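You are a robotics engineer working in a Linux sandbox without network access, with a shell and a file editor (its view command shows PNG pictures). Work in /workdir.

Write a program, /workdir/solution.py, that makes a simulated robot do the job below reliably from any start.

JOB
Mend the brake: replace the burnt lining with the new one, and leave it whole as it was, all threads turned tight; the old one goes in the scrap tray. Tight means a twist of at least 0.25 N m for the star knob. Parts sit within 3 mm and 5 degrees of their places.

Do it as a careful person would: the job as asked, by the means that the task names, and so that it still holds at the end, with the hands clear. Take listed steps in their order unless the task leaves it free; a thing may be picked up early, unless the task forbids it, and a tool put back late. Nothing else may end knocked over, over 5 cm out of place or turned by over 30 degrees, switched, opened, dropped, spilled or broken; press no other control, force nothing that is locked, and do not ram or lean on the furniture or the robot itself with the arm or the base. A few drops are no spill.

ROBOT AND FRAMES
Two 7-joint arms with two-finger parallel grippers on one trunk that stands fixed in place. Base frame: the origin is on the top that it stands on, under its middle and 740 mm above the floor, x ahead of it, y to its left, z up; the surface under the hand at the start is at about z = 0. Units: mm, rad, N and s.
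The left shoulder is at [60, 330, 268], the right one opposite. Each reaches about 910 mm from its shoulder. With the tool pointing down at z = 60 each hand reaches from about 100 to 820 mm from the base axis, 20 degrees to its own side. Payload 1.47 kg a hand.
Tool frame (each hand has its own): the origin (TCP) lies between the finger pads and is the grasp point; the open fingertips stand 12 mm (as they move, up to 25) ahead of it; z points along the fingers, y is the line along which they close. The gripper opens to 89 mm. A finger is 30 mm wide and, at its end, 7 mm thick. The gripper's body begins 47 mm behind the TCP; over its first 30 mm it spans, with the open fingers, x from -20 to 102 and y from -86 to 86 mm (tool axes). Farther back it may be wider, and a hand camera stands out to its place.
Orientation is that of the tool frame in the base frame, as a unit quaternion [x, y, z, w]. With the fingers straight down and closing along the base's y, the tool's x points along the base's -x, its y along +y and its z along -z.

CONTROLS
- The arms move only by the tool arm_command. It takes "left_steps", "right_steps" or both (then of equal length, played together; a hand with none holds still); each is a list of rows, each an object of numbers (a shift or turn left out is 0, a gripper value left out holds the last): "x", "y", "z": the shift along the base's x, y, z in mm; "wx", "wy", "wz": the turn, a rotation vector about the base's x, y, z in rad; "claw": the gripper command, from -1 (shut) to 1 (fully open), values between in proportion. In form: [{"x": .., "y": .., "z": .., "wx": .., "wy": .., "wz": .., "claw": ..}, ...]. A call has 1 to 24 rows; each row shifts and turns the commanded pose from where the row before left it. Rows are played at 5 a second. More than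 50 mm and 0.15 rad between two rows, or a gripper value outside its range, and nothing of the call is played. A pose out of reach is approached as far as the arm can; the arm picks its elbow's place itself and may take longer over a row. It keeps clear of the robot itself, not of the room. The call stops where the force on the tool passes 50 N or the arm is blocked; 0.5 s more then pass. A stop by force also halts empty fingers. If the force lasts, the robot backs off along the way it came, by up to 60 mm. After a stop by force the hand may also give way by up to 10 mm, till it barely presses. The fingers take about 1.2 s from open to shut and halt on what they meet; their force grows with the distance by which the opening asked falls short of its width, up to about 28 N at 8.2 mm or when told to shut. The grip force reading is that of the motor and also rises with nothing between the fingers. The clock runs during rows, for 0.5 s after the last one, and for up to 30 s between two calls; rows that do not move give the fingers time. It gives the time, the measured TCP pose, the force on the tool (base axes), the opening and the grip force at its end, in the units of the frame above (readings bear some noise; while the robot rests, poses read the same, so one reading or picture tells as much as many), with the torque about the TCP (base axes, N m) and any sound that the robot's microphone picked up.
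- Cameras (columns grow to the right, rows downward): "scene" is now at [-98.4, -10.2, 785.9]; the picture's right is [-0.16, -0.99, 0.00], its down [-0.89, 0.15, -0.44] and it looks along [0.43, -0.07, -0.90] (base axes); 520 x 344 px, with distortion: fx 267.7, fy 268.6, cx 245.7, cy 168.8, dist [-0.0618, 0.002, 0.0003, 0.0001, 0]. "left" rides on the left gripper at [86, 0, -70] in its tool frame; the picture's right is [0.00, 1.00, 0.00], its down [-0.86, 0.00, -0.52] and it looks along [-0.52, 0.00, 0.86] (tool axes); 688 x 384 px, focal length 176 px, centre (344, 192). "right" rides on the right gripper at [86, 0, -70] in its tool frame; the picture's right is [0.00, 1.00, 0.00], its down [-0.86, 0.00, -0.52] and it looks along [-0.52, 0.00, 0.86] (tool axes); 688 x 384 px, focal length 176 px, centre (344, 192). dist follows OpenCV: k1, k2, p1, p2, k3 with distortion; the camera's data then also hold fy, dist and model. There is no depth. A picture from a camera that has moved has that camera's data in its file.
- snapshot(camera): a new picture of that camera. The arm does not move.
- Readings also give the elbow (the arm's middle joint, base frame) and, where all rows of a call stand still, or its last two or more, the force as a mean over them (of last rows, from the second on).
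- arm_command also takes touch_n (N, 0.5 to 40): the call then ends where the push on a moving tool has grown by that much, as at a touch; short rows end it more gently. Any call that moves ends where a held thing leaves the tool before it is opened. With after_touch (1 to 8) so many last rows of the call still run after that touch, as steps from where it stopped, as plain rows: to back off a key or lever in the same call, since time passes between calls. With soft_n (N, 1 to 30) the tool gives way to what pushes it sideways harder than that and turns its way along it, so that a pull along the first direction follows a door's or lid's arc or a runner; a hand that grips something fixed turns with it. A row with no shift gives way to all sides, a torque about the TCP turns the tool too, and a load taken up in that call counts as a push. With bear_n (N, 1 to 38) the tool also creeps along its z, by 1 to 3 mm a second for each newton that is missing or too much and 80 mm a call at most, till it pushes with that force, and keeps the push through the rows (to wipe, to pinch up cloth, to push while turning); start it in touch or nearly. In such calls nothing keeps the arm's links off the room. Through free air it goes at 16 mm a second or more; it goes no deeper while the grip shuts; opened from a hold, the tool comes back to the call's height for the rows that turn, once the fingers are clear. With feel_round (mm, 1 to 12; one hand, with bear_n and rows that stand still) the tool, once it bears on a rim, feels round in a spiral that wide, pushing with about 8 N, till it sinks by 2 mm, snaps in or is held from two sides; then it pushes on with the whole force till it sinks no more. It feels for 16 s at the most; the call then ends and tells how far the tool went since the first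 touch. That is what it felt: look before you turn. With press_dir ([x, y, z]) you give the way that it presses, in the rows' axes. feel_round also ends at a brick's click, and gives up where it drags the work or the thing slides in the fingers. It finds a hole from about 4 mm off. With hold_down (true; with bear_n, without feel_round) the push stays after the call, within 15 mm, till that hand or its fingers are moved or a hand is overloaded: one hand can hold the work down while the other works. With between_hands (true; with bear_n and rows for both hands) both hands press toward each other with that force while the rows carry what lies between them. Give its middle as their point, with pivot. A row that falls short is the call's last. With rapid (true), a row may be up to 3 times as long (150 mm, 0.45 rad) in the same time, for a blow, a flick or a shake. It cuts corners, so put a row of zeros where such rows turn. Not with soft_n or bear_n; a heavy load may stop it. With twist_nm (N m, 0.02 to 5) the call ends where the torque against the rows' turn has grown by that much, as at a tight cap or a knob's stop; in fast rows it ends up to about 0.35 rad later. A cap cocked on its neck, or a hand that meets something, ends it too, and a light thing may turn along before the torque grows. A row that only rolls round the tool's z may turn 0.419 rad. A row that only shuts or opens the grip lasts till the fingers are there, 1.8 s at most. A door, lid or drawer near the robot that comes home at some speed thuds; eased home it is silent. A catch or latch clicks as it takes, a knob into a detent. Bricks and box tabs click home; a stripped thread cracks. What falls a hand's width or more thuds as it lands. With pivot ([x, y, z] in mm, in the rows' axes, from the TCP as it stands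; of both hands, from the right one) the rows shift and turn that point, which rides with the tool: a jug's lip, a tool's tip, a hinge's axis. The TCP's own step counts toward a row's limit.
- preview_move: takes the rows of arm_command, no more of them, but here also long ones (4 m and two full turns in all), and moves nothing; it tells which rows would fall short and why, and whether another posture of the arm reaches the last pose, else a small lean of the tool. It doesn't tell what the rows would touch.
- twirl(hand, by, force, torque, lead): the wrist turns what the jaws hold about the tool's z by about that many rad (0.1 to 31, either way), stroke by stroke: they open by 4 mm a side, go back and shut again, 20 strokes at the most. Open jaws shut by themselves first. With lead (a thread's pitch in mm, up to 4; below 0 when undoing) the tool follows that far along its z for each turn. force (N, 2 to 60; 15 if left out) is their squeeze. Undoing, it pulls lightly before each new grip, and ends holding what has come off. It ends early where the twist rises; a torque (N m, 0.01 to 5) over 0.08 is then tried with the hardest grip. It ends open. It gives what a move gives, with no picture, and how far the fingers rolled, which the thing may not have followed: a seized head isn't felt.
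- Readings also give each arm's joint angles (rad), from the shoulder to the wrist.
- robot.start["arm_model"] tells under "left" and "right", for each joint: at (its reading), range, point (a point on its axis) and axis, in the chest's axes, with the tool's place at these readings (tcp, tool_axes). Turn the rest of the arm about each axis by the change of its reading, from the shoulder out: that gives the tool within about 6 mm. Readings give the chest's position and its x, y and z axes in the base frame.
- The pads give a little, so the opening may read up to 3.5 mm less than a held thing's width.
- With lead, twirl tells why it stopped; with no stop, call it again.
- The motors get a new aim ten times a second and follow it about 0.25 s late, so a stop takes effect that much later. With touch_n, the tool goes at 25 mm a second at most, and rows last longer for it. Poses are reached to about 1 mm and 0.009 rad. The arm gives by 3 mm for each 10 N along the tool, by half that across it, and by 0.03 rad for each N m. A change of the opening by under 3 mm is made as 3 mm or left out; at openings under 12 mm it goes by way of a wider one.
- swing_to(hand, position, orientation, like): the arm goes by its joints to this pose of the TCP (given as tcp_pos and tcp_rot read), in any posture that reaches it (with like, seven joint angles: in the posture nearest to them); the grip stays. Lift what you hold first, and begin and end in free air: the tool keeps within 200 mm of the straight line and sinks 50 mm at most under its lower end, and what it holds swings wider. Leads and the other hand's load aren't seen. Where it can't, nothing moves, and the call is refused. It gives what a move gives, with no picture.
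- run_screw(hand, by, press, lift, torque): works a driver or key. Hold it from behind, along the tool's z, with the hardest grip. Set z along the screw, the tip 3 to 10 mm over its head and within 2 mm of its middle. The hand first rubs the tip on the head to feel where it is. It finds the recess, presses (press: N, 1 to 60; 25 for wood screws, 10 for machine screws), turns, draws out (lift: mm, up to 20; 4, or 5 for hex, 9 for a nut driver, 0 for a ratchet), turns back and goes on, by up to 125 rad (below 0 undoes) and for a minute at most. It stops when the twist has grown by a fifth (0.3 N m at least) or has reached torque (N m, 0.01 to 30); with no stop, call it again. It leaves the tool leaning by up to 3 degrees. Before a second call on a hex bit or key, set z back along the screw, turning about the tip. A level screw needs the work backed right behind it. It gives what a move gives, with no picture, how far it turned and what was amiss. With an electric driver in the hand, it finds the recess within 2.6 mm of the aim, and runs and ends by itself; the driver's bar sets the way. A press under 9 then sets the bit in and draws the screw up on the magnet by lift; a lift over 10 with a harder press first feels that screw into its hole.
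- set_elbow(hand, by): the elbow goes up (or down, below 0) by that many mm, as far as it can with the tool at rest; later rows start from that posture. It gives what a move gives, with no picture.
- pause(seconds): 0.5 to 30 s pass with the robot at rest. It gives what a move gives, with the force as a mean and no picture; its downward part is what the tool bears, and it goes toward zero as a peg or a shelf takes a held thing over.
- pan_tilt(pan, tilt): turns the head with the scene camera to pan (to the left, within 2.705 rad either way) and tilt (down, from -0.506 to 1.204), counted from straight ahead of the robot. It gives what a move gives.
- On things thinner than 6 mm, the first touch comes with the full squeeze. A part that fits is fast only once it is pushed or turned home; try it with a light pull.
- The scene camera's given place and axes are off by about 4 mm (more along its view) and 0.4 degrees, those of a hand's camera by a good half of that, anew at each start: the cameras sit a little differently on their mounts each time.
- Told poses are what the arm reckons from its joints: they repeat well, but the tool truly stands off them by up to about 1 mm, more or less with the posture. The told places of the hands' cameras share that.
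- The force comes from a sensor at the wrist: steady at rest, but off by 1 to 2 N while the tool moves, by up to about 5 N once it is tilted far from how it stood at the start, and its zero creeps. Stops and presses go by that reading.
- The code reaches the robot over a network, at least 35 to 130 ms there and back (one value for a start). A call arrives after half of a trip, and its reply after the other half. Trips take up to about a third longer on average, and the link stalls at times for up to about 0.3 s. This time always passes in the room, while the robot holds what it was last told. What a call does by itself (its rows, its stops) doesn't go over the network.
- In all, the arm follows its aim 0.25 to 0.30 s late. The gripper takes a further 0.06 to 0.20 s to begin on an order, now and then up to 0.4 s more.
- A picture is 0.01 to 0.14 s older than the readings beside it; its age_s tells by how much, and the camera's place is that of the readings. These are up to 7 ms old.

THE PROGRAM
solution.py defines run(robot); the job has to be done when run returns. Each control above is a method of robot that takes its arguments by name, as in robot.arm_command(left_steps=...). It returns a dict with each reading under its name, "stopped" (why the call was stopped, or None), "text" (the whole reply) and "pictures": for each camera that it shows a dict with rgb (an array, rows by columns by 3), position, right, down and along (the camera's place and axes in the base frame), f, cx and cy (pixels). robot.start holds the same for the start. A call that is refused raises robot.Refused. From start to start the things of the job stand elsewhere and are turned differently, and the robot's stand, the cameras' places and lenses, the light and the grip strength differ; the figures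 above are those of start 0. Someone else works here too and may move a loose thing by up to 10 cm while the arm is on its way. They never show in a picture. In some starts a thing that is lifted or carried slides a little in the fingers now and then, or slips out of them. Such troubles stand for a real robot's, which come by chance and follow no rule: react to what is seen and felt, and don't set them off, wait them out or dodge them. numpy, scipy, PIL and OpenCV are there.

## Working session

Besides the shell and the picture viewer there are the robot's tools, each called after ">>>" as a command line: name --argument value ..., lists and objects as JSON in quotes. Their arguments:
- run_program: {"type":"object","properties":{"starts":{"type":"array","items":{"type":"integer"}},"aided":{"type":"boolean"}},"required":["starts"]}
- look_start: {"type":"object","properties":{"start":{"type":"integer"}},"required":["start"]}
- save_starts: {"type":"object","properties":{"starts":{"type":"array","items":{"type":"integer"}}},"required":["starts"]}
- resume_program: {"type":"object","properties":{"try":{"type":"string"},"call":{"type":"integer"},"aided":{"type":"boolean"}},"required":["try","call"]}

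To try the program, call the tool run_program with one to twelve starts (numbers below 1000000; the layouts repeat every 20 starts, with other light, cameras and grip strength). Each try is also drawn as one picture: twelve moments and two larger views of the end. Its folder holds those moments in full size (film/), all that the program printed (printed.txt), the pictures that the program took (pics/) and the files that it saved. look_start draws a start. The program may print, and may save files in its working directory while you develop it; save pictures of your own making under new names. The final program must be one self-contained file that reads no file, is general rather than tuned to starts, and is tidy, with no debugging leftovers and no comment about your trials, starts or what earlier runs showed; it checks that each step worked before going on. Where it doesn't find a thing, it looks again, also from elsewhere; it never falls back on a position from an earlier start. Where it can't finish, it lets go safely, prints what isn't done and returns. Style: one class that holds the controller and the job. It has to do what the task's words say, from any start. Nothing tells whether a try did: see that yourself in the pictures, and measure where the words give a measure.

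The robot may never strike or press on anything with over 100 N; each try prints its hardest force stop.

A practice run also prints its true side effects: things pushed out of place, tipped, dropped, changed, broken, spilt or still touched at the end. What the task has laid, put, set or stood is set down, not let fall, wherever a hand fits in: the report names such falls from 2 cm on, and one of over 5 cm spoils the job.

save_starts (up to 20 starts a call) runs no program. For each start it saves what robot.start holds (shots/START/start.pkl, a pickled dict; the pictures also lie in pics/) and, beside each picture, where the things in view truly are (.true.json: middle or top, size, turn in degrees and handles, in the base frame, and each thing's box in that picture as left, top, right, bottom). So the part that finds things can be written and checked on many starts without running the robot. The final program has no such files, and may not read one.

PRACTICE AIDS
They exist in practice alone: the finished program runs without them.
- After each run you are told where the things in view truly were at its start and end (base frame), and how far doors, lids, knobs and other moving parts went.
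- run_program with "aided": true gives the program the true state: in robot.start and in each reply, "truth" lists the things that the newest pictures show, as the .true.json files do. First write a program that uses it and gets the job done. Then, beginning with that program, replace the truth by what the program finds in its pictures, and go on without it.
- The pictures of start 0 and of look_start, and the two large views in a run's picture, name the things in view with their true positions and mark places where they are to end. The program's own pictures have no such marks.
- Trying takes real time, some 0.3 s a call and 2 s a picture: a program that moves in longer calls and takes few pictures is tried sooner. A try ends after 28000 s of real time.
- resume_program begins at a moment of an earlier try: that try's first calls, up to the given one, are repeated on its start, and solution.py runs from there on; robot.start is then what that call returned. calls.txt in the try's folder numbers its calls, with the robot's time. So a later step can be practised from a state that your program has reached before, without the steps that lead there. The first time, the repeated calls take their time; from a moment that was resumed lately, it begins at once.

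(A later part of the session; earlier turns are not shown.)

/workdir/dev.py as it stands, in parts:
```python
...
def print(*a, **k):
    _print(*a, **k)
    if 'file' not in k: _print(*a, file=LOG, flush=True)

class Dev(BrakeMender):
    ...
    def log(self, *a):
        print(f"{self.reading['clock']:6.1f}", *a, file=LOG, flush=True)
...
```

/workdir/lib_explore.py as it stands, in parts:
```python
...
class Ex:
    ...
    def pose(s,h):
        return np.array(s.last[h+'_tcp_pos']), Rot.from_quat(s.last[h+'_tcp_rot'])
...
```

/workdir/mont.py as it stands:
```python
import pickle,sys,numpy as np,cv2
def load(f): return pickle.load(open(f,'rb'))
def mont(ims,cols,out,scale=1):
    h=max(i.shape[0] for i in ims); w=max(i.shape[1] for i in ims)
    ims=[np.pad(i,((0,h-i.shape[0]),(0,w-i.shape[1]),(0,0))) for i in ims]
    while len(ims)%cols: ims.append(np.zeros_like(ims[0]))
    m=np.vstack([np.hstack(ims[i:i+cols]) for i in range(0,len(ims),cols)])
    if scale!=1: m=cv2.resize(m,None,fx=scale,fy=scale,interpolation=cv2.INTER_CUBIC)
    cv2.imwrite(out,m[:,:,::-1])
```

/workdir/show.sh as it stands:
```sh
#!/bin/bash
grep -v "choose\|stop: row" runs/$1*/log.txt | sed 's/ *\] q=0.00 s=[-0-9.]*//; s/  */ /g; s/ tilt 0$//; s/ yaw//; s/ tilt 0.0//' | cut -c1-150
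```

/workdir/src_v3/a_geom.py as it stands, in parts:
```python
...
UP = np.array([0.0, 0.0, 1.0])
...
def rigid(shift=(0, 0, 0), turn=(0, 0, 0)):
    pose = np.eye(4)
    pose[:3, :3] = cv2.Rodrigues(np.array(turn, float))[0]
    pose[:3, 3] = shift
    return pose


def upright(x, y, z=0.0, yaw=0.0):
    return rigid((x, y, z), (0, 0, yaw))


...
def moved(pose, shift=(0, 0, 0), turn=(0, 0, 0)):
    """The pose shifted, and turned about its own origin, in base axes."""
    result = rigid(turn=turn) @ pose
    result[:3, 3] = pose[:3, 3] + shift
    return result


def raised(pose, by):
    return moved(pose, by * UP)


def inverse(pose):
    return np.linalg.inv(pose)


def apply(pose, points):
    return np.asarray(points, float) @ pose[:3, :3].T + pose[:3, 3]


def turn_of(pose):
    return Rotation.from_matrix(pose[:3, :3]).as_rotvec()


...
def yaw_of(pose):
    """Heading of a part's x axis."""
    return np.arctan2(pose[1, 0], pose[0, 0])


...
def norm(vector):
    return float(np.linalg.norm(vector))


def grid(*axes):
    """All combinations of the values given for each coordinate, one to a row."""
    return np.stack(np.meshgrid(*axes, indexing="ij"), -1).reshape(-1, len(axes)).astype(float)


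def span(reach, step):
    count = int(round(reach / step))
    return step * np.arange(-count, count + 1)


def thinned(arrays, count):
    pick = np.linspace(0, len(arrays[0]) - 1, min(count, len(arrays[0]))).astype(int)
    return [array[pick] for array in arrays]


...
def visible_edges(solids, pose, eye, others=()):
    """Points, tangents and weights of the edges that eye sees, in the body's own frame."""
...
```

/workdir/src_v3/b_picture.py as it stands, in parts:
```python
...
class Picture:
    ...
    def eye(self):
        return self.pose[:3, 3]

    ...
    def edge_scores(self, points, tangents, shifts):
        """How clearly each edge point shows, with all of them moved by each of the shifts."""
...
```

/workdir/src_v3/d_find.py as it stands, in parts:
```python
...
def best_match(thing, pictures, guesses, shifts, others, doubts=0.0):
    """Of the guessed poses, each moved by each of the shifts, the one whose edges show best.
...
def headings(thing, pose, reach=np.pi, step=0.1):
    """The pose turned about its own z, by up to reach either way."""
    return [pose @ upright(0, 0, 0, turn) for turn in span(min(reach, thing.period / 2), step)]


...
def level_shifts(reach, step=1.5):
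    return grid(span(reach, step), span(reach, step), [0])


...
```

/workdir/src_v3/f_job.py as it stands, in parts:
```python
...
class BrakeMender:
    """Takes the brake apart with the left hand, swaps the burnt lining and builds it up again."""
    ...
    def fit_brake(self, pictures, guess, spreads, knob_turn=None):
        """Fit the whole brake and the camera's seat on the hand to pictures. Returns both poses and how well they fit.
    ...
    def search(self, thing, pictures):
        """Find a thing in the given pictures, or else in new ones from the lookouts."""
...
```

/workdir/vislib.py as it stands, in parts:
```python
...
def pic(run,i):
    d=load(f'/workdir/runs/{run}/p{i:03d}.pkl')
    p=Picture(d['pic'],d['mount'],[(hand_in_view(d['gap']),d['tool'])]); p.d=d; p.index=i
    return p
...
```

>>> run_program --starts '[60,61,62,63,64,65,66,67,68,69]' --aided true

```text
start 60: the program ran to its end; ended at 683 s after 384 calls; force stops 0; side effects: none; picture: runs/034_start60/film.png
truly, at the start (base frame, mm): lining middle [195.0, 112.0, 6.0], turned 125.0 degrees; brake disc middle [310.0, 100.0, 58.0], turned -90.0 degrees; lining middle [322.0, 100.0, 69.0], turned -90.0 degrees; spring plate middle [310.0, 100.0, 91.0], turned -90.0 degrees; star knob middle [310.0, 100.0, 119.0], turned -90.0 degrees; burnt lining middle [322.0, 100.0, 46.0], turned -90.0 degrees; scrap top [358.0, -197.0, 4.0], turned -107.0 degrees; brake leaflet middle [572.0, 149.0, 133.0], turned -103.0 degrees; scrap tray middle [358.0, -197.0, 13.0], turned -107.0 degrees
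truly, at the end (base frame, mm): lining middle [321.0, 100.0, 46.0], turned -91.0 degrees; brake disc middle [310.0, 100.0, 57.0], turned -90.0 degrees; lining middle [322.0, 99.0, 69.0], turned -90.0 degrees; spring plate middle [311.0, 100.0, 91.0], turned -91.0 degrees; star knob middle [310.0, 100.0, 119.0], turned 80.0 degrees; burnt lining middle [358.0, -198.0, 10.0], turned 164.0 degrees; scrap top [358.0, -197.0, 4.0], turned -107.0 degrees; brake leaflet middle [572.0, 149.0, 133.0], turned -103.0 degrees
Trying again: the brake disc slipped out of the fingers.
Trying again: the new lining is not where it was.
Trying again: the fingers met something on the way to the new lining.
The brake is mended.
mount [0.61 1.05 2.93] [ 0.1  -0.14 -0.1 ] pictures 62 cpu 74

start 61: the program ran to its end; ended at 179 s after 84 calls; force stops 0; side effects: none; picture: runs/034_start61/film.png
truly, at the start (base frame, mm): lining middle [279.0, 207.0, 6.0], turned 61.0 degrees; brake disc middle [310.0, 50.0, 58.0], turned -90.0 degrees; lining middle [322.0, 50.0, 69.0], turned -90.0 degrees; spring plate middle [310.0, 50.0, 91.0], turned -90.0 degrees; star knob middle [310.0, 50.0, 119.0], turned -90.0 degrees; burnt lining middle [322.0, 50.0, 46.0], turned -90.0 degrees; scrap top [454.0, -218.0, 4.0], turned -73.0 degrees; scrap tray middle [454.0, -218.0, 13.0], turned -73.0 degrees; brake leaflet middle [642.0, 112.0, 133.0], turned -104.0 degrees
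truly, at the end (base frame, mm): lining middle [279.0, 207.0, 6.0], turned 61.0 degrees; brake disc middle [310.0, 50.0, 58.0], turned -90.0 degrees; lining middle [322.0, 50.0, 69.0], turned -90.0 degrees; spring plate middle [310.0, 50.0, 91.0], turned -90.0 degrees; star knob middle [310.0, 50.0, 119.0], turned -90.0 degrees; burnt lining middle [322.0, 50.0, 46.0], turned -90.0 degrees; scrap top [454.0, -218.0, 4.0], turned -73.0 degrees; brake leaflet middle [642.0, 112.0, 133.0], turned -104.0 degrees
Giving up: the brake is nowhere to be seen. Not done: replace the burnt lining.
mount [0. 0. 0.] [0. 0. 0.] pictures 25 cpu 69

start 62: the program ran to its end; ended at 685 s after 381 calls; force stops 0; side effects: none; picture: runs/034_start62/film.png
truly, at the start (base frame, mm): lining middle [125.0, 180.0, 6.0], turned -51.0 degrees; brake disc middle [260.0, 150.0, 58.0], turned -90.0 degrees; lining middle [272.0, 150.0, 69.0], turned -90.0 degrees; spring plate middle [260.0, 150.0, 91.0], turned -90.0 degrees; star knob middle [260.0, 150.0, 119.0], turned -90.0 degrees; burnt lining middle [272.0, 150.0, 46.0], turned -90.0 degrees; scrap top [187.0, 0.0, 4.0], turned -121.0 degrees; brake leaflet middle [522.0, 94.0, 133.0], turned -91.0 degrees; scrap tray middle [187.0, 0.0, 13.0], turned -121.0 degrees
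truly, at the end (base frame, mm): lining middle [271.0, 149.0, 46.0], turned -90.0 degrees; brake disc middle [260.0, 150.0, 57.0], turned 88.0 degrees; lining middle [271.0, 149.0, 69.0], turned -89.0 degrees; spring plate middle [260.0, 150.0, 91.0], turned -105.0 degrees; star knob middle [260.0, 150.0, 119.0], turned 107.0 degrees; burnt lining middle [186.0, -3.0, 10.0], turned 149.0 degrees; scrap top [187.0, 0.0, 4.0], turned -121.0 degrees; brake leaflet middle [522.0, 94.0, 133.0], turned -91.0 degrees; scrap tray middle [187.0, 0.0, 13.0], turned -121.0 degrees
Trying again: the upper lining slipped out of the fingers.
The brake is mended.
mount [ 0.03 -0.47  0.21] [ 0.38 -0.25 -0.16] pictures 58 cpu 84

start 63: the program ran to its end; ended at 589 s after 349 calls; force stops 0; side effects: none; picture: runs/034_start63/film.png
truly, at the start (base frame, mm): lining middle [212.0, 223.0, 6.0], turned -65.0 degrees; brake disc middle [260.0, 100.0, 58.0], turned -90.0 degrees; lining middle [272.0, 100.0, 69.0], turned -90.0 degrees; spring plate middle [260.0, 100.0, 91.0], turned -90.0 degrees; star knob middle [260.0, 100.0, 119.0], turned -90.0 degrees; burnt lining middle [272.0, 100.0, 46.0], turned -90.0 degrees; scrap top [214.0, -81.0, 4.0], turned -78.0 degrees; brake leaflet middle [545.0, -25.0, 133.0], turned -79.0 degrees; scrap tray middle [214.0, -81.0, 13.0], turned -78.0 degrees
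truly, at the end (base frame, mm): lining middle [271.0, 100.0, 46.0], turned -90.0 degrees; brake disc middle [260.0, 100.0, 57.0], turned -89.0 degrees; lining middle [271.0, 100.0, 69.0], turned -90.0 degrees; spring plate middle [260.0, 99.0, 91.0], turned -88.0 degrees; star knob middle [260.0, 100.0, 119.0], turned 70.0 degrees; burnt lining middle [214.0, -83.0, 10.0], turned -169.0 degrees; scrap top [214.0, -81.0, 4.0], turned -78.0 degrees; scrap tray middle [214.0, -81.0, 13.0], turned -78.0 degrees; brake leaflet middle [544.0, -27.0, 133.0], turned -79.0 degrees
The brake is mended.
mount [-1.49  1.53  1.88] [0.15 0.09 0.1 ] pictures 53 cpu 64

start 64: the program ran to its end; ended at 598 s after 334 calls; force stops 0; side effects: none; picture: runs/034_start64/film.png
truly, at the start (base frame, mm): lining middle [229.0, 134.0, 6.0], turned -50.0 degrees; brake disc middle [310.0, 50.0, 58.0], turned -90.0 degrees; lining middle [322.0, 50.0, 69.0], turned -90.0 degrees; spring plate middle [310.0, 50.0, 91.0], turned -90.0 degrees; star knob middle [310.0, 50.0, 119.0], turned -90.0 degrees; burnt lining middle [322.0, 50.0, 46.0], turned -90.0 degrees; scrap top [268.0, -128.0, 4.0], turned -121.0 degrees; brake leaflet middle [593.0, 32.0, 133.0], turned -101.0 degrees; scrap tray middle [268.0, -128.0, 13.0], turned -121.0 degrees
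truly, at the end (base frame, mm): lining middle [321.0, 50.0, 46.0], turned -91.0 degrees; brake disc middle [310.0, 50.0, 57.0], turned -90.0 degrees; lining middle [322.0, 50.0, 69.0], turned -90.0 degrees; spring plate middle [310.0, 49.0, 91.0], turned -66.0 degrees; star knob middle [310.0, 50.0, 119.0], turned 85.0 degrees; burnt lining middle [269.0, -129.0, 10.0], turned 172.0 degrees; scrap top [268.0, -128.0, 4.0], turned -121.0 degrees; brake leaflet middle [593.0, 32.0, 133.0], turned -101.0 degrees; scrap tray middle [268.0, -128.0, 13.0], turned -121.0 degrees
The brake is mended.
mount [-0.77  0.11  2.03] [ 0.58 -0.06 -0.  ] pictures 50 cpu 63

start 65: the program ran to its end; ended at 331 s after 167 calls; force stops 0; side effects: none; picture: runs/034_start65/film.png
truly, at the start (base frame, mm): lining middle [181.0, 319.0, 6.0], turned -133.0 degrees; brake disc middle [310.0, 100.0, 58.0], turned -90.0 degrees; lining middle [322.0, 100.0, 69.0], turned -90.0 degrees; spring plate middle [310.0, 100.0, 91.0], turned -90.0 degrees; star knob middle [310.0, 100.0, 119.0], turned -90.0 degrees; burnt lining middle [322.0, 100.0, 46.0], turned -90.0 degrees; scrap top [230.0, -153.0, 4.0], turned -104.0 degrees; scrap tray middle [230.0, -153.0, 13.0], turned -104.0 degrees; brake leaflet middle [645.0, 89.0, 133.0], turned -79.0 degrees; wrapped toilet roll middle [742.0, 630.0, 49.0], turned -5.0 degrees
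truly, at the end (base frame, mm): lining middle [181.0, 319.0, 6.0], turned -133.0 degrees; brake disc middle [310.0, 100.0, 58.0], turned -90.0 degrees; lining middle [322.0, 100.0, 70.0], turned -90.0 degrees; spring plate middle [312.0, 99.0, 102.0], turned -94.0 degrees; star knob middle [312.0, 232.0, 12.0], turned 168.0 degrees; burnt lining middle [322.0, 100.0, 46.0], turned -90.0 degrees; scrap top [230.0, -153.0, 4.0], turned -104.0 degrees
Trying again: the spring plate slipped out of the fingers.
Giving up: the spring plate is nowhere to be seen. Not done: take off the spring plate; take off the upper lining; take off the brake disc; put the burnt lining in the scrap tray; put on the new lining; put on the brake disc; put on the upper lining; put on the spring plate; screw the star knob on tight.
mount [-0.13  0.74 -0.63] [0.22 0.04 0.04] pictures 31 cpu 68

start 66: the program ran to its end; ended at 561 s after 315 calls; force stops 0; side effects: none; picture: runs/034_start66/film.png
truly, at the start (base frame, mm): lining middle [406.0, 141.0, 6.0], turned -40.0 degrees; brake disc middle [260.0, 0.0, 58.0], turned -90.0 degrees; lining middle [272.0, 0.0, 69.0], turned -90.0 degrees; spring plate middle [260.0, 0.0, 91.0], turned -90.0 degrees; star knob middle [260.0, 0.0, 119.0], turned -90.0 degrees; burnt lining middle [272.0, 0.0, 46.0], turned -90.0 degrees; scrap top [227.0, -278.0, 4.0], turned -80.0 degrees; brake leaflet middle [616.0, -17.0, 133.0], turned -89.0 degrees; scrap tray middle [227.0, -278.0, 13.0], turned -80.0 degrees
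truly, at the end (base frame, mm): lining middle [270.0, 0.0, 46.0], turned -90.0 degrees; brake disc middle [260.0, 0.0, 57.0], turned -1.0 degrees; lining middle [272.0, 0.0, 69.0], turned -90.0 degrees; spring plate middle [260.0, 0.0, 91.0], turned -137.0 degrees; star knob middle [260.0, 0.0, 119.0], turned 84.0 degrees; burnt lining middle [228.0, -278.0, 10.0], turned -102.0 degrees; scrap top [227.0, -278.0, 4.0], turned -80.0 degrees; brake leaflet middle [616.0, -17.0, 133.0], turned -89.0 degrees; scrap tray middle [227.0, -278.0, 13.0], turned -80.0 degrees
The brake is mended.
mount [ 0.88 -2.54 -0.71] [0.1  0.04 0.01] pictures 47 cpu 56

start 67: the program ran to its end; ended at 626 s after 353 calls; force stops 0; side effects: none; picture: runs/034_start67/film.png
truly, at the start (base frame, mm): lining middle [283.0, 294.0, 6.0], turned -123.0 degrees; brake disc middle [310.0, 50.0, 58.0], turned -90.0 degrees; lining middle [322.0, 50.0, 69.0], turned -90.0 degrees; spring plate middle [310.0, 50.0, 91.0], turned -90.0 degrees; star knob middle [310.0, 50.0, 119.0], turned -90.0 degrees; burnt lining middle [322.0, 50.0, 46.0], turned -90.0 degrees; scrap top [301.0, -167.0, 4.0], turned -109.0 degrees; brake leaflet middle [560.0, 54.0, 133.0], turned -98.0 degrees; scrap tray middle [301.0, -167.0, 13.0], turned -109.0 degrees
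truly, at the end (base frame, mm): lining middle [321.0, 50.0, 46.0], turned -90.0 degrees; brake disc middle [310.0, 50.0, 57.0], turned -91.0 degrees; lining middle [322.0, 50.0, 69.0], turned -90.0 degrees; spring plate middle [310.0, 49.0, 91.0], turned -62.0 degrees; star knob middle [310.0, 50.0, 119.0], turned 76.0 degrees; burnt lining middle [301.0, -169.0, 10.0], turned 161.0 degrees; scrap top [301.0, -167.0, 4.0], turned -109.0 degrees; brake leaflet middle [560.0, 54.0, 133.0], turned -98.0 degrees; scrap tray middle [301.0, -167.0, 13.0], turned -109.0 degrees
Trying again: the fingers missed the new lining.
The brake is mended.
mount [-0.73 -0.28  3.86] [0.17 0.16 0.12] pictures 54 cpu 68

start 68: the program ran to its end; ended at 571 s after 327 calls; force stops 0; side effects: none; picture: runs/034_start68/film.png
truly, at the start (base frame, mm): lining middle [413.0, 184.0, 6.0], turned -37.0 degrees; brake disc middle [310.0, 50.0, 58.0], turned -90.0 degrees; lining middle [322.0, 50.0, 69.0], turned -90.0 degrees; spring plate middle [310.0, 50.0, 91.0], turned -90.0 degrees; star knob middle [310.0, 50.0, 119.0], turned -90.0 degrees; burnt lining middle [322.0, 50.0, 46.0], turned -90.0 degrees; scrap top [203.0, -200.0, 4.0], turned -129.0 degrees; brake leaflet middle [580.0, 82.0, 133.0], turned -90.0 degrees; scrap tray middle [203.0, -200.0, 13.0], turned -129.0 degrees
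truly, at the end (base frame, mm): lining middle [321.0, 50.0, 46.0], turned -91.0 degrees; brake disc middle [310.0, 50.0, 57.0], turned -1.0 degrees; lining middle [321.0, 50.0, 69.0], turned -91.0 degrees; spring plate middle [311.0, 50.0, 91.0], turned -89.0 degrees; star knob middle [310.0, 50.0, 119.0], turned 78.0 degrees; burnt lining middle [203.0, -202.0, 10.0], turned 164.0 degrees; scrap top [203.0, -200.0, 4.0], turned -129.0 degrees; brake leaflet middle [580.0, 82.0, 133.0], turned -90.0 degrees; scrap tray middle [203.0, -200.0, 13.0], turned -129.0 degrees
Trying again: the brake disc slipped out of the fingers.
The brake is mended.
mount [ 1.46  1.14 -4.57] [ 0.21 -0.08 -0.1 ] pictures 49 cpu 60

start 69: the program ran to its end; ended at 658 s after 379 calls; force stops 0; side effects: none; picture: runs/034_start69/film.png
truly, at the start (base frame, mm): lining middle [307.0, 268.0, 6.0], turned 83.0 degrees; brake disc middle [310.0, 100.0, 58.0], turned -90.0 degrees; lining middle [322.0, 100.0, 69.0], turned -90.0 degrees; spring plate middle [310.0, 100.0, 91.0], turned -90.0 degrees; star knob middle [310.0, 100.0, 119.0], turned -90.0 degrees; burnt lining middle [322.0, 100.0, 46.0], turned -90.0 degrees; scrap top [226.0, -163.0, 4.0], turned -123.0 degrees; brake leaflet middle [556.0, 127.0, 133.0], turned -92.0 degrees; scrap tray middle [226.0, -163.0, 13.0], turned -123.0 degrees
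truly, at the end (base frame, mm): lining middle [321.0, 100.0, 46.0], turned -91.0 degrees; brake disc middle [310.0, 100.0, 57.0], turned -90.0 degrees; lining middle [321.0, 100.0, 69.0], turned -90.0 degrees; spring plate middle [311.0, 100.0, 91.0], turned -104.0 degrees; star knob middle [310.0, 100.0, 119.0], turned 93.0 degrees; burnt lining middle [228.0, -162.0, 10.0], turned 147.0 degrees; scrap top [226.0, -163.0, 4.0], turned -123.0 degrees; brake leaflet middle [556.0, 127.0, 133.0], turned -92.0 degrees; scrap tray middle [226.0, -163.0, 13.0], turned -123.0 degrees
Trying again: the new lining slipped out of the fingers.
Trying again: the new lining slipped out of the fingers.
The brake is mended.
mount [-1.24 -1.13  3.77] [0.41 0.04 0.04] pictures 57 cpu 71
```

```bash
cd /workdir; ./show.sh 034_start61; ./show.sh 034_start65 | tail -42; cat > tmp/u1.py <<'E'
import sys
sys.path.insert(0,'/workdir')
from vislib import *
ims=[]
for i in (1,2,4,6):
    p=pic('034_start61',i); ims.append(np.clip(p.rgb,0,255).astype(np.uint8)[::-1,::-1])
cv2.imwrite('tmp/u1.png',cv2.cvtColor(np.vstack([np.hstack(ims[:2]),np.hstack(ims[2:])]),cv2.COLOR_RGB2BGR))
E
python3 tmp/u1.py
```

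```text
 3.8 UNWIND
 14.4 sighting brake [1, 2, 3] q=0.75 s=0.0 [309. 49.8 -0. ] 0.1
 51.5 calibrate brake [4, 5, 6, 7, 8] q=0.50 s=0.0 [307.8 50.2 -0. ] 0.0
 51.5 sighting brake [1, 2, 3] q=0.51 s=0.0 [326.7 48.9 -0. ] -179.8
 77.7 calibrate brake [9, 10, 11, 12, 13] q=0.41 s=0.0 [324.6 49.5 -0. ] -179.8
 77.7 sighting brake [1, 2, 3] q=0.35 s=0.0 [594.4 61.4 0. ] 166.6
 96.3 sighting brake [1, 2, 3, 14, 15] q=0.79 s=0.0 [308.5 49.8 -0. ] 0.1
 149.4 calibrate brake [16, 17, 18, 19, 20] q=0.42 s=0.0 [306.9 47.8 -0. ] 0.0
 149.4 sighting brake [1, 2, 3, 14, 15] q=0.50 s=0.0 [324.6 49.6 -0. ] -179.8
 174.7 calibrate brake [21, 22, 23, 24, 25] q=0.39 s=0.0 [325. 48.7 -0. ] -179.9
Giving up: the brake is nowhere to be seen. Not done: replace the burnt lining.
mount [0. 0. 0.] [0. 0. 0.] pictures 25 cpu 69
 3.4 UNWIND
 19.8 sighting brake [1, 2, 3] q=0.68 s=0.0 [310. 99.3 0. ] 0.3
 58.4 calibrate brake [4, 5, 6, 7, 8] q=0.71 s=0.0 [310.4 99.3 -0. ] 0.2
 58.4 redness [np.float32(-0.24056196), np.float32(0.00487566)] brake [
 58.4 SEARCH scrap tray
 58.4 sighting scrap tray [1, 2, 3] q=0.59 s=-0.0 [ 231.5 -150.4 0. ] 76.0 tilt 0.1 | err [1.5 2.6 0. ] -0.0
 77.5 sighting scrap tray [9, 10] q=0.72 s=0.0 [ 230.4 -153.7 -0. ] 76.3 | err [ 0.4 -0.7 -0. ] 0.3
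 77.5 confirm scrap tray [9, 10] q=0.71 s=0.0 [ 230.4 -153.7 -0.1] 76.3 tilt 0.1 | err [ 0.4 -0.7 -0.1] 0.3
 77.5 SEARCH new lining
 77.5 sighting new lining [1, 2, 3] q=0.78 s=0.0 [172.5 327.7 0. ] -42.8 | err [-0. 0.8 0. ] 0.2
 93.2 sighting new lining [11, 12] q=0.80 s=-0.0 [172.9 326.6 0. ] -44.4 | err [ 0.3 -0.2 0. ] -1.4
 93.2 confirm new lining [11, 12] q=0.81 s=-0.0 [172.9 326.6 0. ] -44.4 | err [ 0.3 -0.2 0. ] -1.4
 93.2 TAKE star knob
 93.2 UNWIND
 105.7 confirm star knob [13] q=0.91 s=0.2 [310.5 99.6 107. ] 0.9 | err [ 0.5 -0.4 -0. ] 0.9
 211.1 PARK star knob
 214.2 gauge star knob [14] q=0.70 s=-0.0 [312.6 231.2 44.4] -106.6 tilt 0.3 | err [ 0.6 -0.8 -0.1] 0.4
 218.6 down star knob [ [312.4 231.5 3.8] -102.4 tilt 0.1 | err [ 0.4 -0.5 3.8] -0.4 tilt 1 F [0.5, 0.0, 0.7] T [-0.01, 0.05, 0.0]
 220.7 confirm star knob [15] q=0.83 s=-0.1 [312.3 231.8 0. ] -102.4 | err [ 0.3 -0.2 0. ] -0.4
 220.7 TAKE spring plate
 228.5 confirm spring plate [16] q=0.66 s=-0.2 [310.5 99.6 75.5] -0.6 | err [ 0.5 -0.4 0.5] 0.0
 238.0 PARK spring plate
Trying again: the spring plate slipped out of the fingers.
 238.8 TAKE_STOCK spring plate
 245.0 confirm star knob [17, 18] q=0.92 s=0.3 [312.6 231.5 -0. ] -102.6 | err [ 0.6 -0.5 -0. ] -0.6
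 245.0 confirm spring plate [17, 18] q=0.35 s=0.2 [311.2 97.9 84.5] 0.2 | err [-0.8 -1.1 -2. ] -0.0 tilt 10
 245.0 SEARCH spring plate
 245.0 sighting spring plate [17, 18] q=0.38 s=0.0 [302.3 94.7 87.1] 1.0 tilt 23.1 | err [-9.7 -4.3 0.6] -0.0 tilt 10
 265.4 sighting spring plate [19, 20, 21] q=0.39 s=-0.0 [309.2 98.9 81.9] -2.1 tilt 9.6 | err [-2.8 -0.1 -4.6] 0.0 tilt 10
 292.4 sighting spring plate [24, 25] q=0.50 s=-0.0 [176.7 323.8 11. ] 0.0 | err [-135.3 224.8 -75.5] -0.0 tilt 10
 292.4 sighting spring plate [24, 25] q=0.40 s=-0.0 [181.3 322.8 15. ] 0.2 tilt 6.6 | err [-130.7 223.8 -71.5] 0.0 tilt 10
 292.4 sighting spring plate [24, 25] q=0.38 s=-0.0 [201.6 317.7 44.9] 116.8 tilt 169.2 | err [-110.4 218.7 -41.6] 0.0 tilt 10
 306.0 sighting spring plate [26, 27] q=0.60 s=-0.0 [192.6 311.8 45.1] 122.9 tilt 170.2 | err [-119.4 212.8 -41.4] 0.0 tilt 10
 306.0 sighting spring plate [26, 27] q=0.51 s=-0.0 [196.6 311.4 36. ] 81.7 tilt 106.2 | err [-115.4 212.4 -50.5] -0.0 tilt 10
 306.0 sighting spring plate [26, 27] q=0.44 s=-0.0 [308. 95.2 81.4] -4.3 tilt 8.4 | err [-4. -3.8 -5.1] 0.0 tilt 10
 306.0 sighting spring plate [26, 27] q=0.40 s=-0.0 [316.7 104.1 104.3] -78.1 tilt 132.9 | err [ 4.7 5.1 17.8] -0.0 tilt 10
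 306.0 sighting spring plate [26, 27] q=0.39 s=-0.0 [186.4 366.6 32.4] -171.7 tilt 126.1 | err [-125.6 267.6 -54.1] 0.0 tilt 10
 319.1 sighting spring plate [28, 29] q=0.47 s=-0.0 [176.7 326.1 11. ] -0.0 | err [-135.3 227.1 -75.5] -0.0 tilt 10
 319.1 sighting spring plate [28, 29] q=0.40 s=-0.0 [179.8 327.9 14.1] -8.2 tilt 25.2 | err [-132.2 228.9 -72.4] -0.0 tilt 10
Giving up: the spring plate is nowhere to be seen. Not done: take off the spring plate; take off the upper lining; take off the brake disc; put the bu
mount [-0.13 0.74 -0.63] [0.22 0.04 0.04] pictures 31 cpu 68
```

View /workdir/tmp/u1.png

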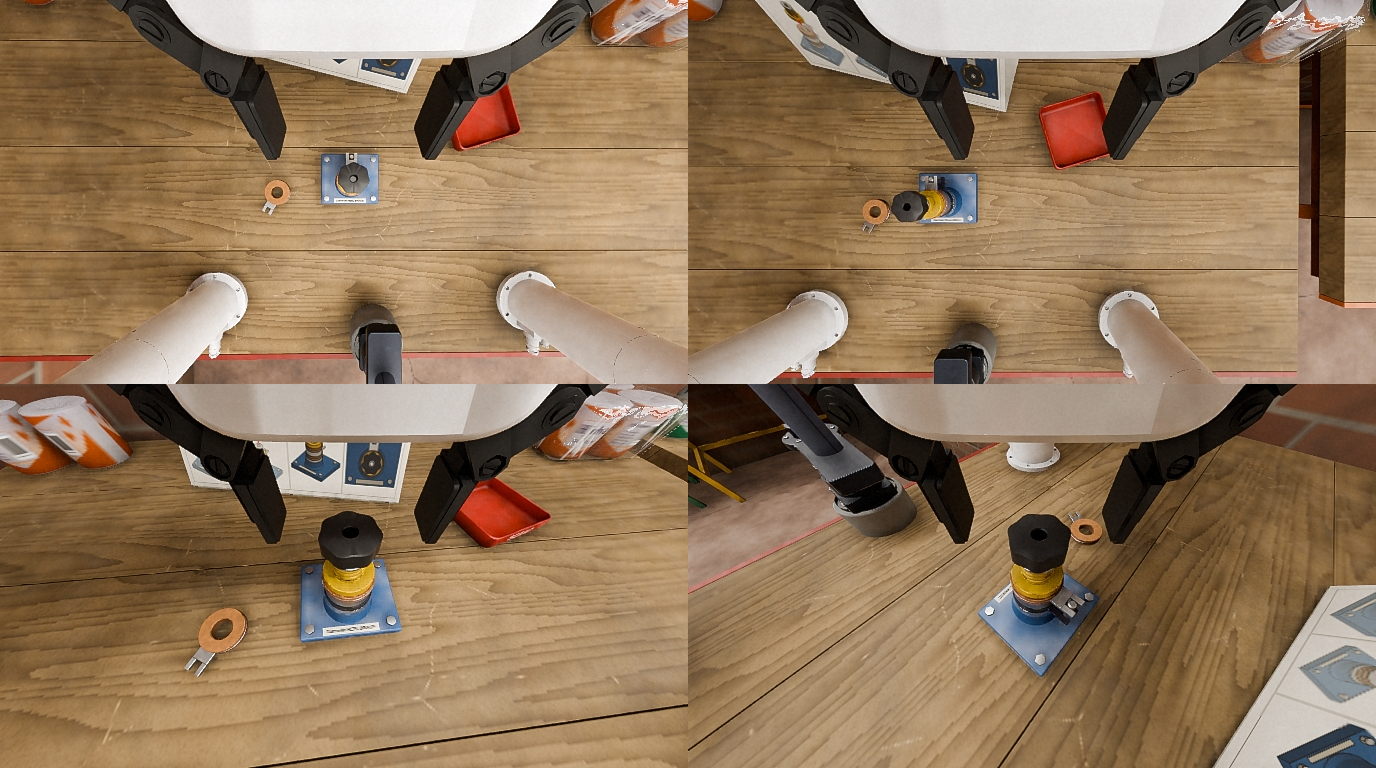

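```bash
cd /workdir; cat > tmp/u5.py <<'E'
import sys,glob,time,re
sys.path.insert(0,'/workdir')
from vislib import *
exec(open('/workdir/src/f_job.py').read())
class R: start=dict(left_tcp_pos=[0,0,0],left_tcp_rot=[0,1,0,0])
def calib_ids(run):
    L=open(f'/workdir/runs/{run}/log.txt').read()
    s=re.search(r'sighting brake \[.*?\] q=\S+ s=\S+ \[\s*(\S+)\s+(\S+).*?yaw (\S+)',L); c=re.search(r'calibrate brake \[(.*?)\]',L)
    return upright(float(s[1]),float(s[2]),0,np.radians(float(s[3]))),[int(x) for x in c[1].split(',')]
def show(tag,base,mount,q): print(tag,base[:2,3],round(np.degrees(yaw_of(base)),1),mount[:3,3],np.degrees(turn_of(mount)),round(q,2))
if __name__=='__main__':
    run='034_start61'; guess,ids=calib_ids(run); m=BrakeMender(R)
    ps=[pic(run,i) for i in ids]
    g=best_match(m.brake, ps, headings(m.brake, guess, 0.15, 0.03), level_shifts(9), []); print(g[:3,3])
    b,mo,q=m.fit_brake(ps,g,(5,4,3,2,1.5,1)); show('plain',b,mo,q)
    for d in np.r_[np.eye(3),-np.eye(3)]*4:
        for p in ps: p.pose=p.told@rigid(d)
        b,mo,q=m.fit_brake(ps,g,(5,4,3,2,1.5,1)); show(d,b,mo,q)
E
python3 tmp/u5.py; grep -h mount runs/0[23]*/log.txt | awk '{print}' | sed 's/pictures.*//' | sort -u | python3 -c "
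import sys,re,numpy as np
A=np.array([[float(x) for x in re.findall(r'-?\d+\.\d*',l)] for l in sys.stdin]); print(len(A),A.mean(0).round(2),A.std(0).round(2),abs(A).max(0))"
```

```text
[304.5  51.3   0. ]
plain [307.12  50.3 ] 0.1 [ 2.83  1.62 -1.84] [ 0.6   0.03 -0.05] 0.47
[4. 0. 0.] [309.18  49.56] 0.1 [ 4.47 -0.69 -2.39] [ 0.46 -0.03 -0.03] 0.73
[0. 4. 0.] [305.21  51.01] 0.2 [ 1.22  3.27 -2.47] [ 0.56  0.04 -0.01] 0.41
[0. 0. 4.] [306.46  50.63] 0.1 [ 2.44  1.2  -1.79] [ 0.33 -0.04 -0.08] 0.44
[-4. -0. -0.] [304.98  51.1 ] 0.1 [-1.52  0.28 -2.65] [-0.21  0.59  0.29] 0.37
[-0. -4. -0.] [309.17  49.56] 0.2 [ 4.24 -0.87 -2.43] [ 0.41  0.04 -0.08] 0.73
[-0. -0. -4.] [308.61  50.09] -0.1 [ 2.91  0.13 -1.54] [0.56 0.34 0.14] 0.59Traceback (most recent call last):
  File "<string>", line 3, in <module>
    A=np.array([[float(x) for x in re.findall(r'-?\d+\.\d*',l)] for l in sys.stdin]); print(len(A),A.mean(0).round(2),A.std(0).round(2),abs(A).max(0))
ValueError: setting an array element with a sequence. The requested array has an inhomogeneous shape after 1 dimensions. The detected shape was (60,) + inhomogeneous part.
```

```bash
cd /workdir; cat > tmp/u6.py <<'E'
exec(open('/workdir/tmp/u5.py').read().split("if __name__")[0])
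def coarse(m,ps,guess):
    bodies=[(m.brake.solids,guess)]+[(p.solids,raised(guess,p.seat)) for p in m.stack]
    shifts,offsets=level_shifts(7.5),grid(*[span(7.5,1.5)]*3)
    axis=span(15,1.5); scores=0
    for p in ps:
        e=[visible_edges(s,T,p.eye,[*p.blockers,*bodies[:i],*bodies[i+1:]]) for i,(s,T) in enumerate(bodies[:-1])]
        pts,tan,w=thinned([np.concatenate([apply(T,x[0]) for x,(s,T) in zip(e,bodies)]),np.concatenate([x[1]@T[:3,:3].T for x,(s,T) in zip(e,bodies)]),np.concatenate([x[2] for x in e])],200)
        vol=(p.edge_scores(pts,tan,grid(axis,axis,axis))@w).reshape(3*[len(axis)])
        mv=shifts[:,None]-offsets@p.pose[:3,:3].T
        scores=scores+ndimage.map_coordinates(vol,((mv+15)/1.5).transpose(2,0,1),order=1,mode='nearest')
    i,j=np.unravel_index(scores.argmax(),scores.shape)
    return moved(guess,shifts[i]),rigid(offsets[j])
def case(a):
    run,seed=a
    guess,ids=calib_ids(run); m=BrakeMender(R); ps=[pic(run,i) for i in ids]
    last=load(sorted(glob.glob(f'/workdir/runs/{run}/p*.pkl'))[-1]); true=last['mount']; tb=last['poses']['brake']
    if tb is None: true=rigid((4.4,-.8,-2.4),np.radians([.45,0,0])); tb=upright(309.2,49.6)
    rng=np.random.default_rng(seed); off=rigid(rng.normal(0,3,3),rng.normal(0,0.005,3))
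    for p in ps: p.told=p.told@true@inverse(off); p.pose=p.told
    guess=moved(tb,rng.normal(0,2.5,3)*[1,1,0],rng.normal(0,0.015)*UP)
    out=[]
    def ok(b,mo,q): return (norm(b[:2,3]-tb[:2,3])<0.6 and norm(mo[:3,3]-off[:3,3])<1.2, round(q,2))
    t=time.process_time()
    g=best_match(m.brake, ps, headings(m.brake, guess, 0.15, 0.03), level_shifts(9), [])
    out.append(ok(*m.fit_brake(ps,g,(5,4,3,2,1.5,1)))); t1=time.process_time()
    fits=[]
    for d in [(0,0,0),(4,0,0),(-4,0,0),(0,4,0),(0,-4,0)]:
        for p in ps: p.pose=p.told@rigid(d)
        fits.append(m.fit_brake(ps,guess,(5,4,3,2,1.5,1)))
    out.append(ok(*fits[0])); out.append(ok(*max(fits,key=lambda f:f[2]))); t2=time.process_time()
    for p in ps: p.pose=p.told
    g,mo=coarse(m,ps,guess)
    for p in ps: p.pose=p.told@mo
    out.append(ok(*m.fit_brake(ps,g,(4,3,2,1.5,1)))); t3=time.process_time()
    return run,off[:3,3].round(1),out,[round(x,1) for x in (t1-t,t2-t1,t3-t2)]
from multiprocessing import Pool
runs=[r[14:] for r in sorted(glob.glob('/workdir/runs/034_*')+glob.glob('/workdir/runs/028_*'))]
with Pool(2) as P:
    res=[]
    for x in P.imap(case,[(r,k) for k,r in enumerate(runs*2)]):
        res.append([o[0] for o in x[2]])
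        if not all(res[-1][2:]) or len(res)<3: print(x,flush=True)
print(np.mean(res,0),len(res))
E
OMP_NUM_THREADS=1 timeout 560 python3 tmp/u6.py
```

```text
('028_start10', array([ 0.4, -0.4,  1.9]), [(True, np.float64(0.76)), (True, np.float64(0.74)), (True, np.float64(0.75)), (True, np.float64(0.76))], [1.7, 4.6, 2.0])
('028_start19', array([1. , 2.5, 1. ]), [(False, np.float64(0.4)), (True, np.float64(0.73)), (True, np.float64(0.73)), (True, np.float64(0.74))], [1.7, 4.5, 1.9])
('028_start38', array([ 0.6, -1.6, -1.2]), [(False, np.float64(0.72)), (False, np.float64(0.7)), (False, np.float64(0.71)), (False, np.float64(0.71))], [1.6, 4.6, 2.1])
('028_start44', array([ 6.1, -7.7,  1.3]), [(False, np.float64(0.33)), (False, np.float64(0.34)), (False, np.float64(0.41)), (True, np.float64(0.74))], [1.6, 4.7, 2.1])
('028_start53', array([-5.2, -4. , -4.1]), [(False, np.float64(0.28)), (False, np.float64(0.34)), (False, np.float64(0.49)), (False, np.float64(0.67))], [1.7, 4.7, 2.0])
('034_start60', array([-3.3, -2.2, -2.3]), [(False, np.float64(0.68)), (False, np.float64(0.69)), (False, np.float64(0.69)), (False, np.float64(0.71))], [1.6, 4.8, 2.1])
('034_start62', array([-0. ,  3.1,  2.2]), [(False, np.float64(0.73)), (False, np.float64(0.72)), (False, np.float64(0.72)), (False, np.float64(0.75))], [1.6, 4.7, 2.1])
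('034_start63', array([ 5.5, -9.2,  2.9]), [(False, np.float64(0.27)), (False, np.float64(0.23)), (False, np.float64(0.33)), (False, np.float64(0.73))], [1.6, 4.8, 2.0])
('034_start64', array([ 2.1, -2.9, -4.7]), [(False, np.float64(0.77)), (False, np.float64(0.74)), (False, np.float64(0.74)), (False, np.float64(0.77))], [1.6, 4.6, 2.0])
('034_start65', array([-4.3, -2.8,  1.2]), [(False, np.float64(0.68)), (False, np.float64(0.35)), (False, np.float64(0.66)), (False, np.float64(0.69))], [1.6, 4.7, 1.9])
('034_start66', array([-1.8,  1.9,  3.1]), [(False, np.float64(0.68)), (False, np.float64(0.68)), (False, np.float64(0.69)), (False, np.float64(0.69))], [1.6, 4.7, 2.0])
('034_start67', array([ 3.3,  1. , -1.6]), [(False, np.float64(0.67)), (False, np.float64(0.66)), (False, np.float64(0.66)), (False, np.float64(0.67))], [1.5, 4.5, 1.9])
('034_start68', array([-1.3, -3.4,  2. ]), [(False, np.float64(0.75)), (False, np.float64(0.73)), (False, np.float64(0.73)), (False, np.float64(0.75))], [1.6, 4.8, 2.1])
('028_start19', array([ 1.1,  4.5, -5.4]), [(False, np.float64(0.72)), (False, np.float64(0.7)), (False, np.float64(0.71)), (True, np.float64(0.74))], [1.7, 4.7, 2.0])
('028_start38', array([-4.2, -3.6, -3.9]), [(False, np.float64(0.7)), (False, np.float64(0.69)), (False, np.float64(0.69)), (False, np.float64(0.72))], [1.7, 4.9, 2.1])
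('028_start44', array([ 1.7,  0.7, -0.2]), [(False, np.float64(0.7)), (False, np.float64(0.72)), (False, np.float64(0.72)), (False, np.float64(0.74))], [1.6, 4.9, 2.2])
('028_start49', array([-5.8, -9.1,  3.5]), [(False, np.float64(0.35)), (False, np.float64(0.35)), (False, np.float64(0.49)), (True, np.float64(0.74))], [1.7, 4.9, 2.2])
('028_start53', array([-3.6,  0.4, -0.7]), [(False, np.float64(0.68)), (False, np.float64(0.65)), (False, np.float64(0.65)), (False, np.float64(0.69))], [1.7, 5.0, 2.3])
('034_start60', array([ 4.7,  2.2, -2.9]), [(False, np.float64(0.36)), (False, np.float64(0.67)), (False, np.float64(0.67)), (False, np.float64(0.7))], [1.7, 5.0, 2.1])
('034_start62', array([ 2.7,  2.3, -0.1]), [(False, np.float64(0.74)), (False, np.float64(0.7)), (False, np.float64(0.7)), (False, np.float64(0.74))], [1.7, 4.9, 2.2])
('034_start63', array([ 1.2, -1.7,  1.8]), [(False, np.float64(0.72)), (False, np.float64(0.7)), (False, np.float64(0.7)), (False, np.float64(0.72))], [1.7, 4.8, 2.1])
('034_start64', array([-0.1, -3.8,  7.7]), [(True, np.float64(0.76)), (True, np.float64(0.76)), (True, np.float64(0.76)), (False, np.float64(0.76))], [1.7, 4.8, 2.1])
('034_start65', array([-3.4,  2.3,  3.5]), [(False, np.float64(0.67)), (False, np.float64(0.67)), (False, np.float64(0.67)), (False, np.float64(0.69))], [1.6, 4.8, 2.2])
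('034_start66', array([-3.3, -0.9, -0.8]), [(False, np.float64(0.68)), (False, np.float64(0.69)), (False, np.float64(0.69)), (False, np.float64(0.69))], [1.6, 4.9, 2.2])
('034_start67', array([ 2.7, -1.4, -3.9]), [(False, np.float64(0.66)), (False, np.float64(0.34)), (False, np.float64(0.41)), (False, np.float64(0.67))], [1.7, 5.0, 2.2])
('034_start68', array([4.3, 0.4, 0.8]), [(False, np.float64(0.74)), (False, np.float64(0.72)), (False, np.float64(0.72)), (True, np.float64(0.75))], [1.6, 4.8, 2.1])
[0.33 0.4  0.42 0.5 ] 40
```

```bash
cd /workdir; for r in 034_start60 034_start62 034_start68 034_start69 028_start49 028_start51 027_start12; do echo == $r; grep -v "choose\|sighting" runs/$r/log.txt | sed 's/ *\] q=0.00 s=[-0-9.]*//; s/  */ /g; s/ tilt 0$//; s/ yaw//; s/ tilt 0.0//' | cut -c1-140 | grep -B3 -A5 "slipped out" | grep -v "TAKE_STOCK\|confirm star"; done
```

```text
== 034_start60
 262.2 confirm upper lining [21] q=0.73 s=-0.0 [200.5 4.3 0. ] 0.3 | err [-1. -1.7 0. ] 0.3
 262.2 TAKE brake disc
 265.8 confirm brake disc [22] q=0.88 s=-0.1 [309.2 99.7 51.5] -1.3 | err [-0.8 -0.3 0.5] -1.3
Trying again: the brake disc slipped out of the fingers.
 280.1 confirm new lining [23, 24] q=0.87 s=0.1 [203.5 117.8 -0. ] -146.4 | err [-0.9 -0.8 -0. ] -1.4
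 280.1 confirm upper lining [23, 24] q=0.91 s=0.1 [199.9 5.2 -0. ] -0.0 | err [-1.6 -0.8 -0. ] -0.0
 280.1 confirm spring plate [23, 24] q=0.83 s=-0.2 [305.7 -33.5 0. ] 0.0 | err [-1.3 -1.5 0. ] 0.0
== 034_start62
 256.4 confirm spring plate [18] q=0.88 s=-0.3 [345.5 20.7 0. ] -67.1 | err [0.5 2.7 0. ] -0.0
 256.4 TAKE upper lining
 262.0 confirm upper lining [19] q=0.80 s=-0.2 [259.7 151.1 64. ] 0.2 | err [-0.8 1.1 0. ] 0.2
Trying again: the upper lining slipped out of the fingers.
 276.6 confirm new lining [20, 21] q=0.89 s=0.0 [115.4 172.6 -0. ] 41.6 | err [-0.7 -0.2 -0. ] 2.6
 276.6 confirm upper lining [20, 21] q=0.80 s=-0.2 [259.1 150.8 64. ] 1.0 | err [-0.4 0.8 0. ] 1.0
 276.6 TAKE upper lining
== 034_start68
 258.1 TAKE brake disc
 261.5 confirm brake disc [22] q=0.84 s=0.1 [310.6 50.8 51.5] 1.0 | err [0.6 0.8 0.5] 1.0
 271.5 PARK brake disc
Trying again: the brake disc slipped out of the fingers.
 281.2 confirm upper lining [23, 24] q=0.87 s=0.1 [194.6 49.5 -0. ] -22.6 | err [ 0.1 1. -0. ] 0.4
 281.2 confirm spring plate [23, 24] q=0.88 s=-0.3 [310.9 -83. 0. ] -0.1 | err [0.9 1. 0. ] -0.0
 281.2 SEARCH brake disc
 289.2 confirm brake disc [25, 26] q=0.94 s=0.2 [210.4 -49.1 -0. ] 1.0 | err [ 0.4 0.9 -0. ] 1.0
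== 034_start69
 324.1 TAKE new lining
 331.5 confirm new lining [29] q=0.91 s=0.1 [319. 266.3 -0. ] 173.0 | err [ 0.5 -0.3 -0. ] -0.0
 339.4 THREAD_ON new lining
Trying again: the new lining slipped out of the fingers.
 347.9 SEARCH new lining
 357.3 confirm new lining [32, 33] q=0.93 s=0.3 [320.5 267.5 -0. ] 173.0 | err [ 0. -0.1 -0. ] 0.0
 357.3 TAKE new lining
 362.5 confirm new lining [34] q=0.85 s=0.2 [320.4 267.2 -0. ] 173.1 | err [-0. -0.4 -0. ] 0.1
 370.4 THREAD_ON new lining
Trying again: the new lining slipped out of the fingers.
 381.0 SEARCH new lining
 390.4 confirm new lining [37, 38] q=0.92 s=0.2 [319.8 251.3 -0. ] 161.9 | err [-0.1 -0.1 -0. ] -0.1
 390.4 TAKE new lining
 395.8 confirm new lining [39] q=0.92 s=0.0 [320. 250.7 -0. ] 161.6 | err [ 0.1 -0.8 -0. ] -0.4
== 028_start49
 447.7 THREAD_ON spring plate
Trying again: there is no room for the hand at the spring plate.
Trying again: the spring plate slipped out of the fingers.
 449.1 UNWIND
 463.3 confirm spring plate [50, 51] q=0.33 s=0.0 [309.8 99.9 75.5] -0.0 | err [93.8 87.9 75.5] 0.0
 463.3 SEARCH spring plate
== 028_start51
 201.5 TAKE spring plate
 206.4 confirm spring plate [16] q=0.89 s=-0.1 [310.2 50.1 75. ] 4.3 | err [0.2 0.1 0. ] 0.0
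Trying again: the spring plate slipped out of the fingers.
 222.0 confirm new lining [17, 18] q=0.86 s=0.3 [335.5 188.7 0. ] -140.1 | err [-0.3 0.3 0. ] -0.1
 222.0 confirm spring plate [17, 18] q=0.84 s=-0.1 [310.4 49.7 75.5] 1.5 | err [ 0.4 -0.3 0.5] -0.0
 222.0 TAKE spring plate
--
 413.7 TAKE spring plate
 418.0 confirm spring plate [44] q=0.87 s=-0.1 [203.7 -45.9 0. ] 6.1 tilt 0.1 | err [0.7 1.1 0. ] -0.0
 425.0 THREAD_ON spring plate
Trying again: the spring plate slipped out of the fingers.
 433.5 confirm scrap tray [45] q=0.77 s=-0.0 [ 308. -148.5 -0. ] 56.1 | err [ 0. 0.5 -0. ] 0.1
 433.5 confirm burnt lining [45, 46] q=0.86 s=0.1 [ 298.3 -142.3 4. ] -33.6 | err [ 0.9 0.3 -0. ] 0.4
 433.5 SEARCH spring plate
== 027_start12
 387.2 TAKE upper lining
 391.4 confirm upper lining [40] q=0.70 s=0.1 [376.5 149.9 -0. ] -67.4 | err [ 0.8 -1.7 -0. ] 0.6
 398.7 THREAD_ON upper lining
Trying again: the upper lining slipped out of the fingers.
 407.8 SEARCH upper lining
 417.1 confirm upper lining [43, 44] q=0.82 s=0.3 [377.5 152.9 -0. ] -70.0 | err [ 0.4 -1.9 -0. ] -0.0
 417.1 TAKE upper lining
 420.9 confirm upper lining [45] q=0.61 s=0.1 [377.3 153. -0. ] -70.0 | err [ 0.2 -1.8 -0. ] -0.0
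 428.4 THREAD_ON upper lining
Trying again: the upper lining slipped out of the fingers.
 437.7 SEARCH upper lining
 446.8 confirm upper lining [48, 49] q=0.81 s=0.2 [370.1 156.8 -0. ] -59.4 | err [ 1.1 -2.1 -0. ] -0.4
 446.8 TAKE upper lining
```

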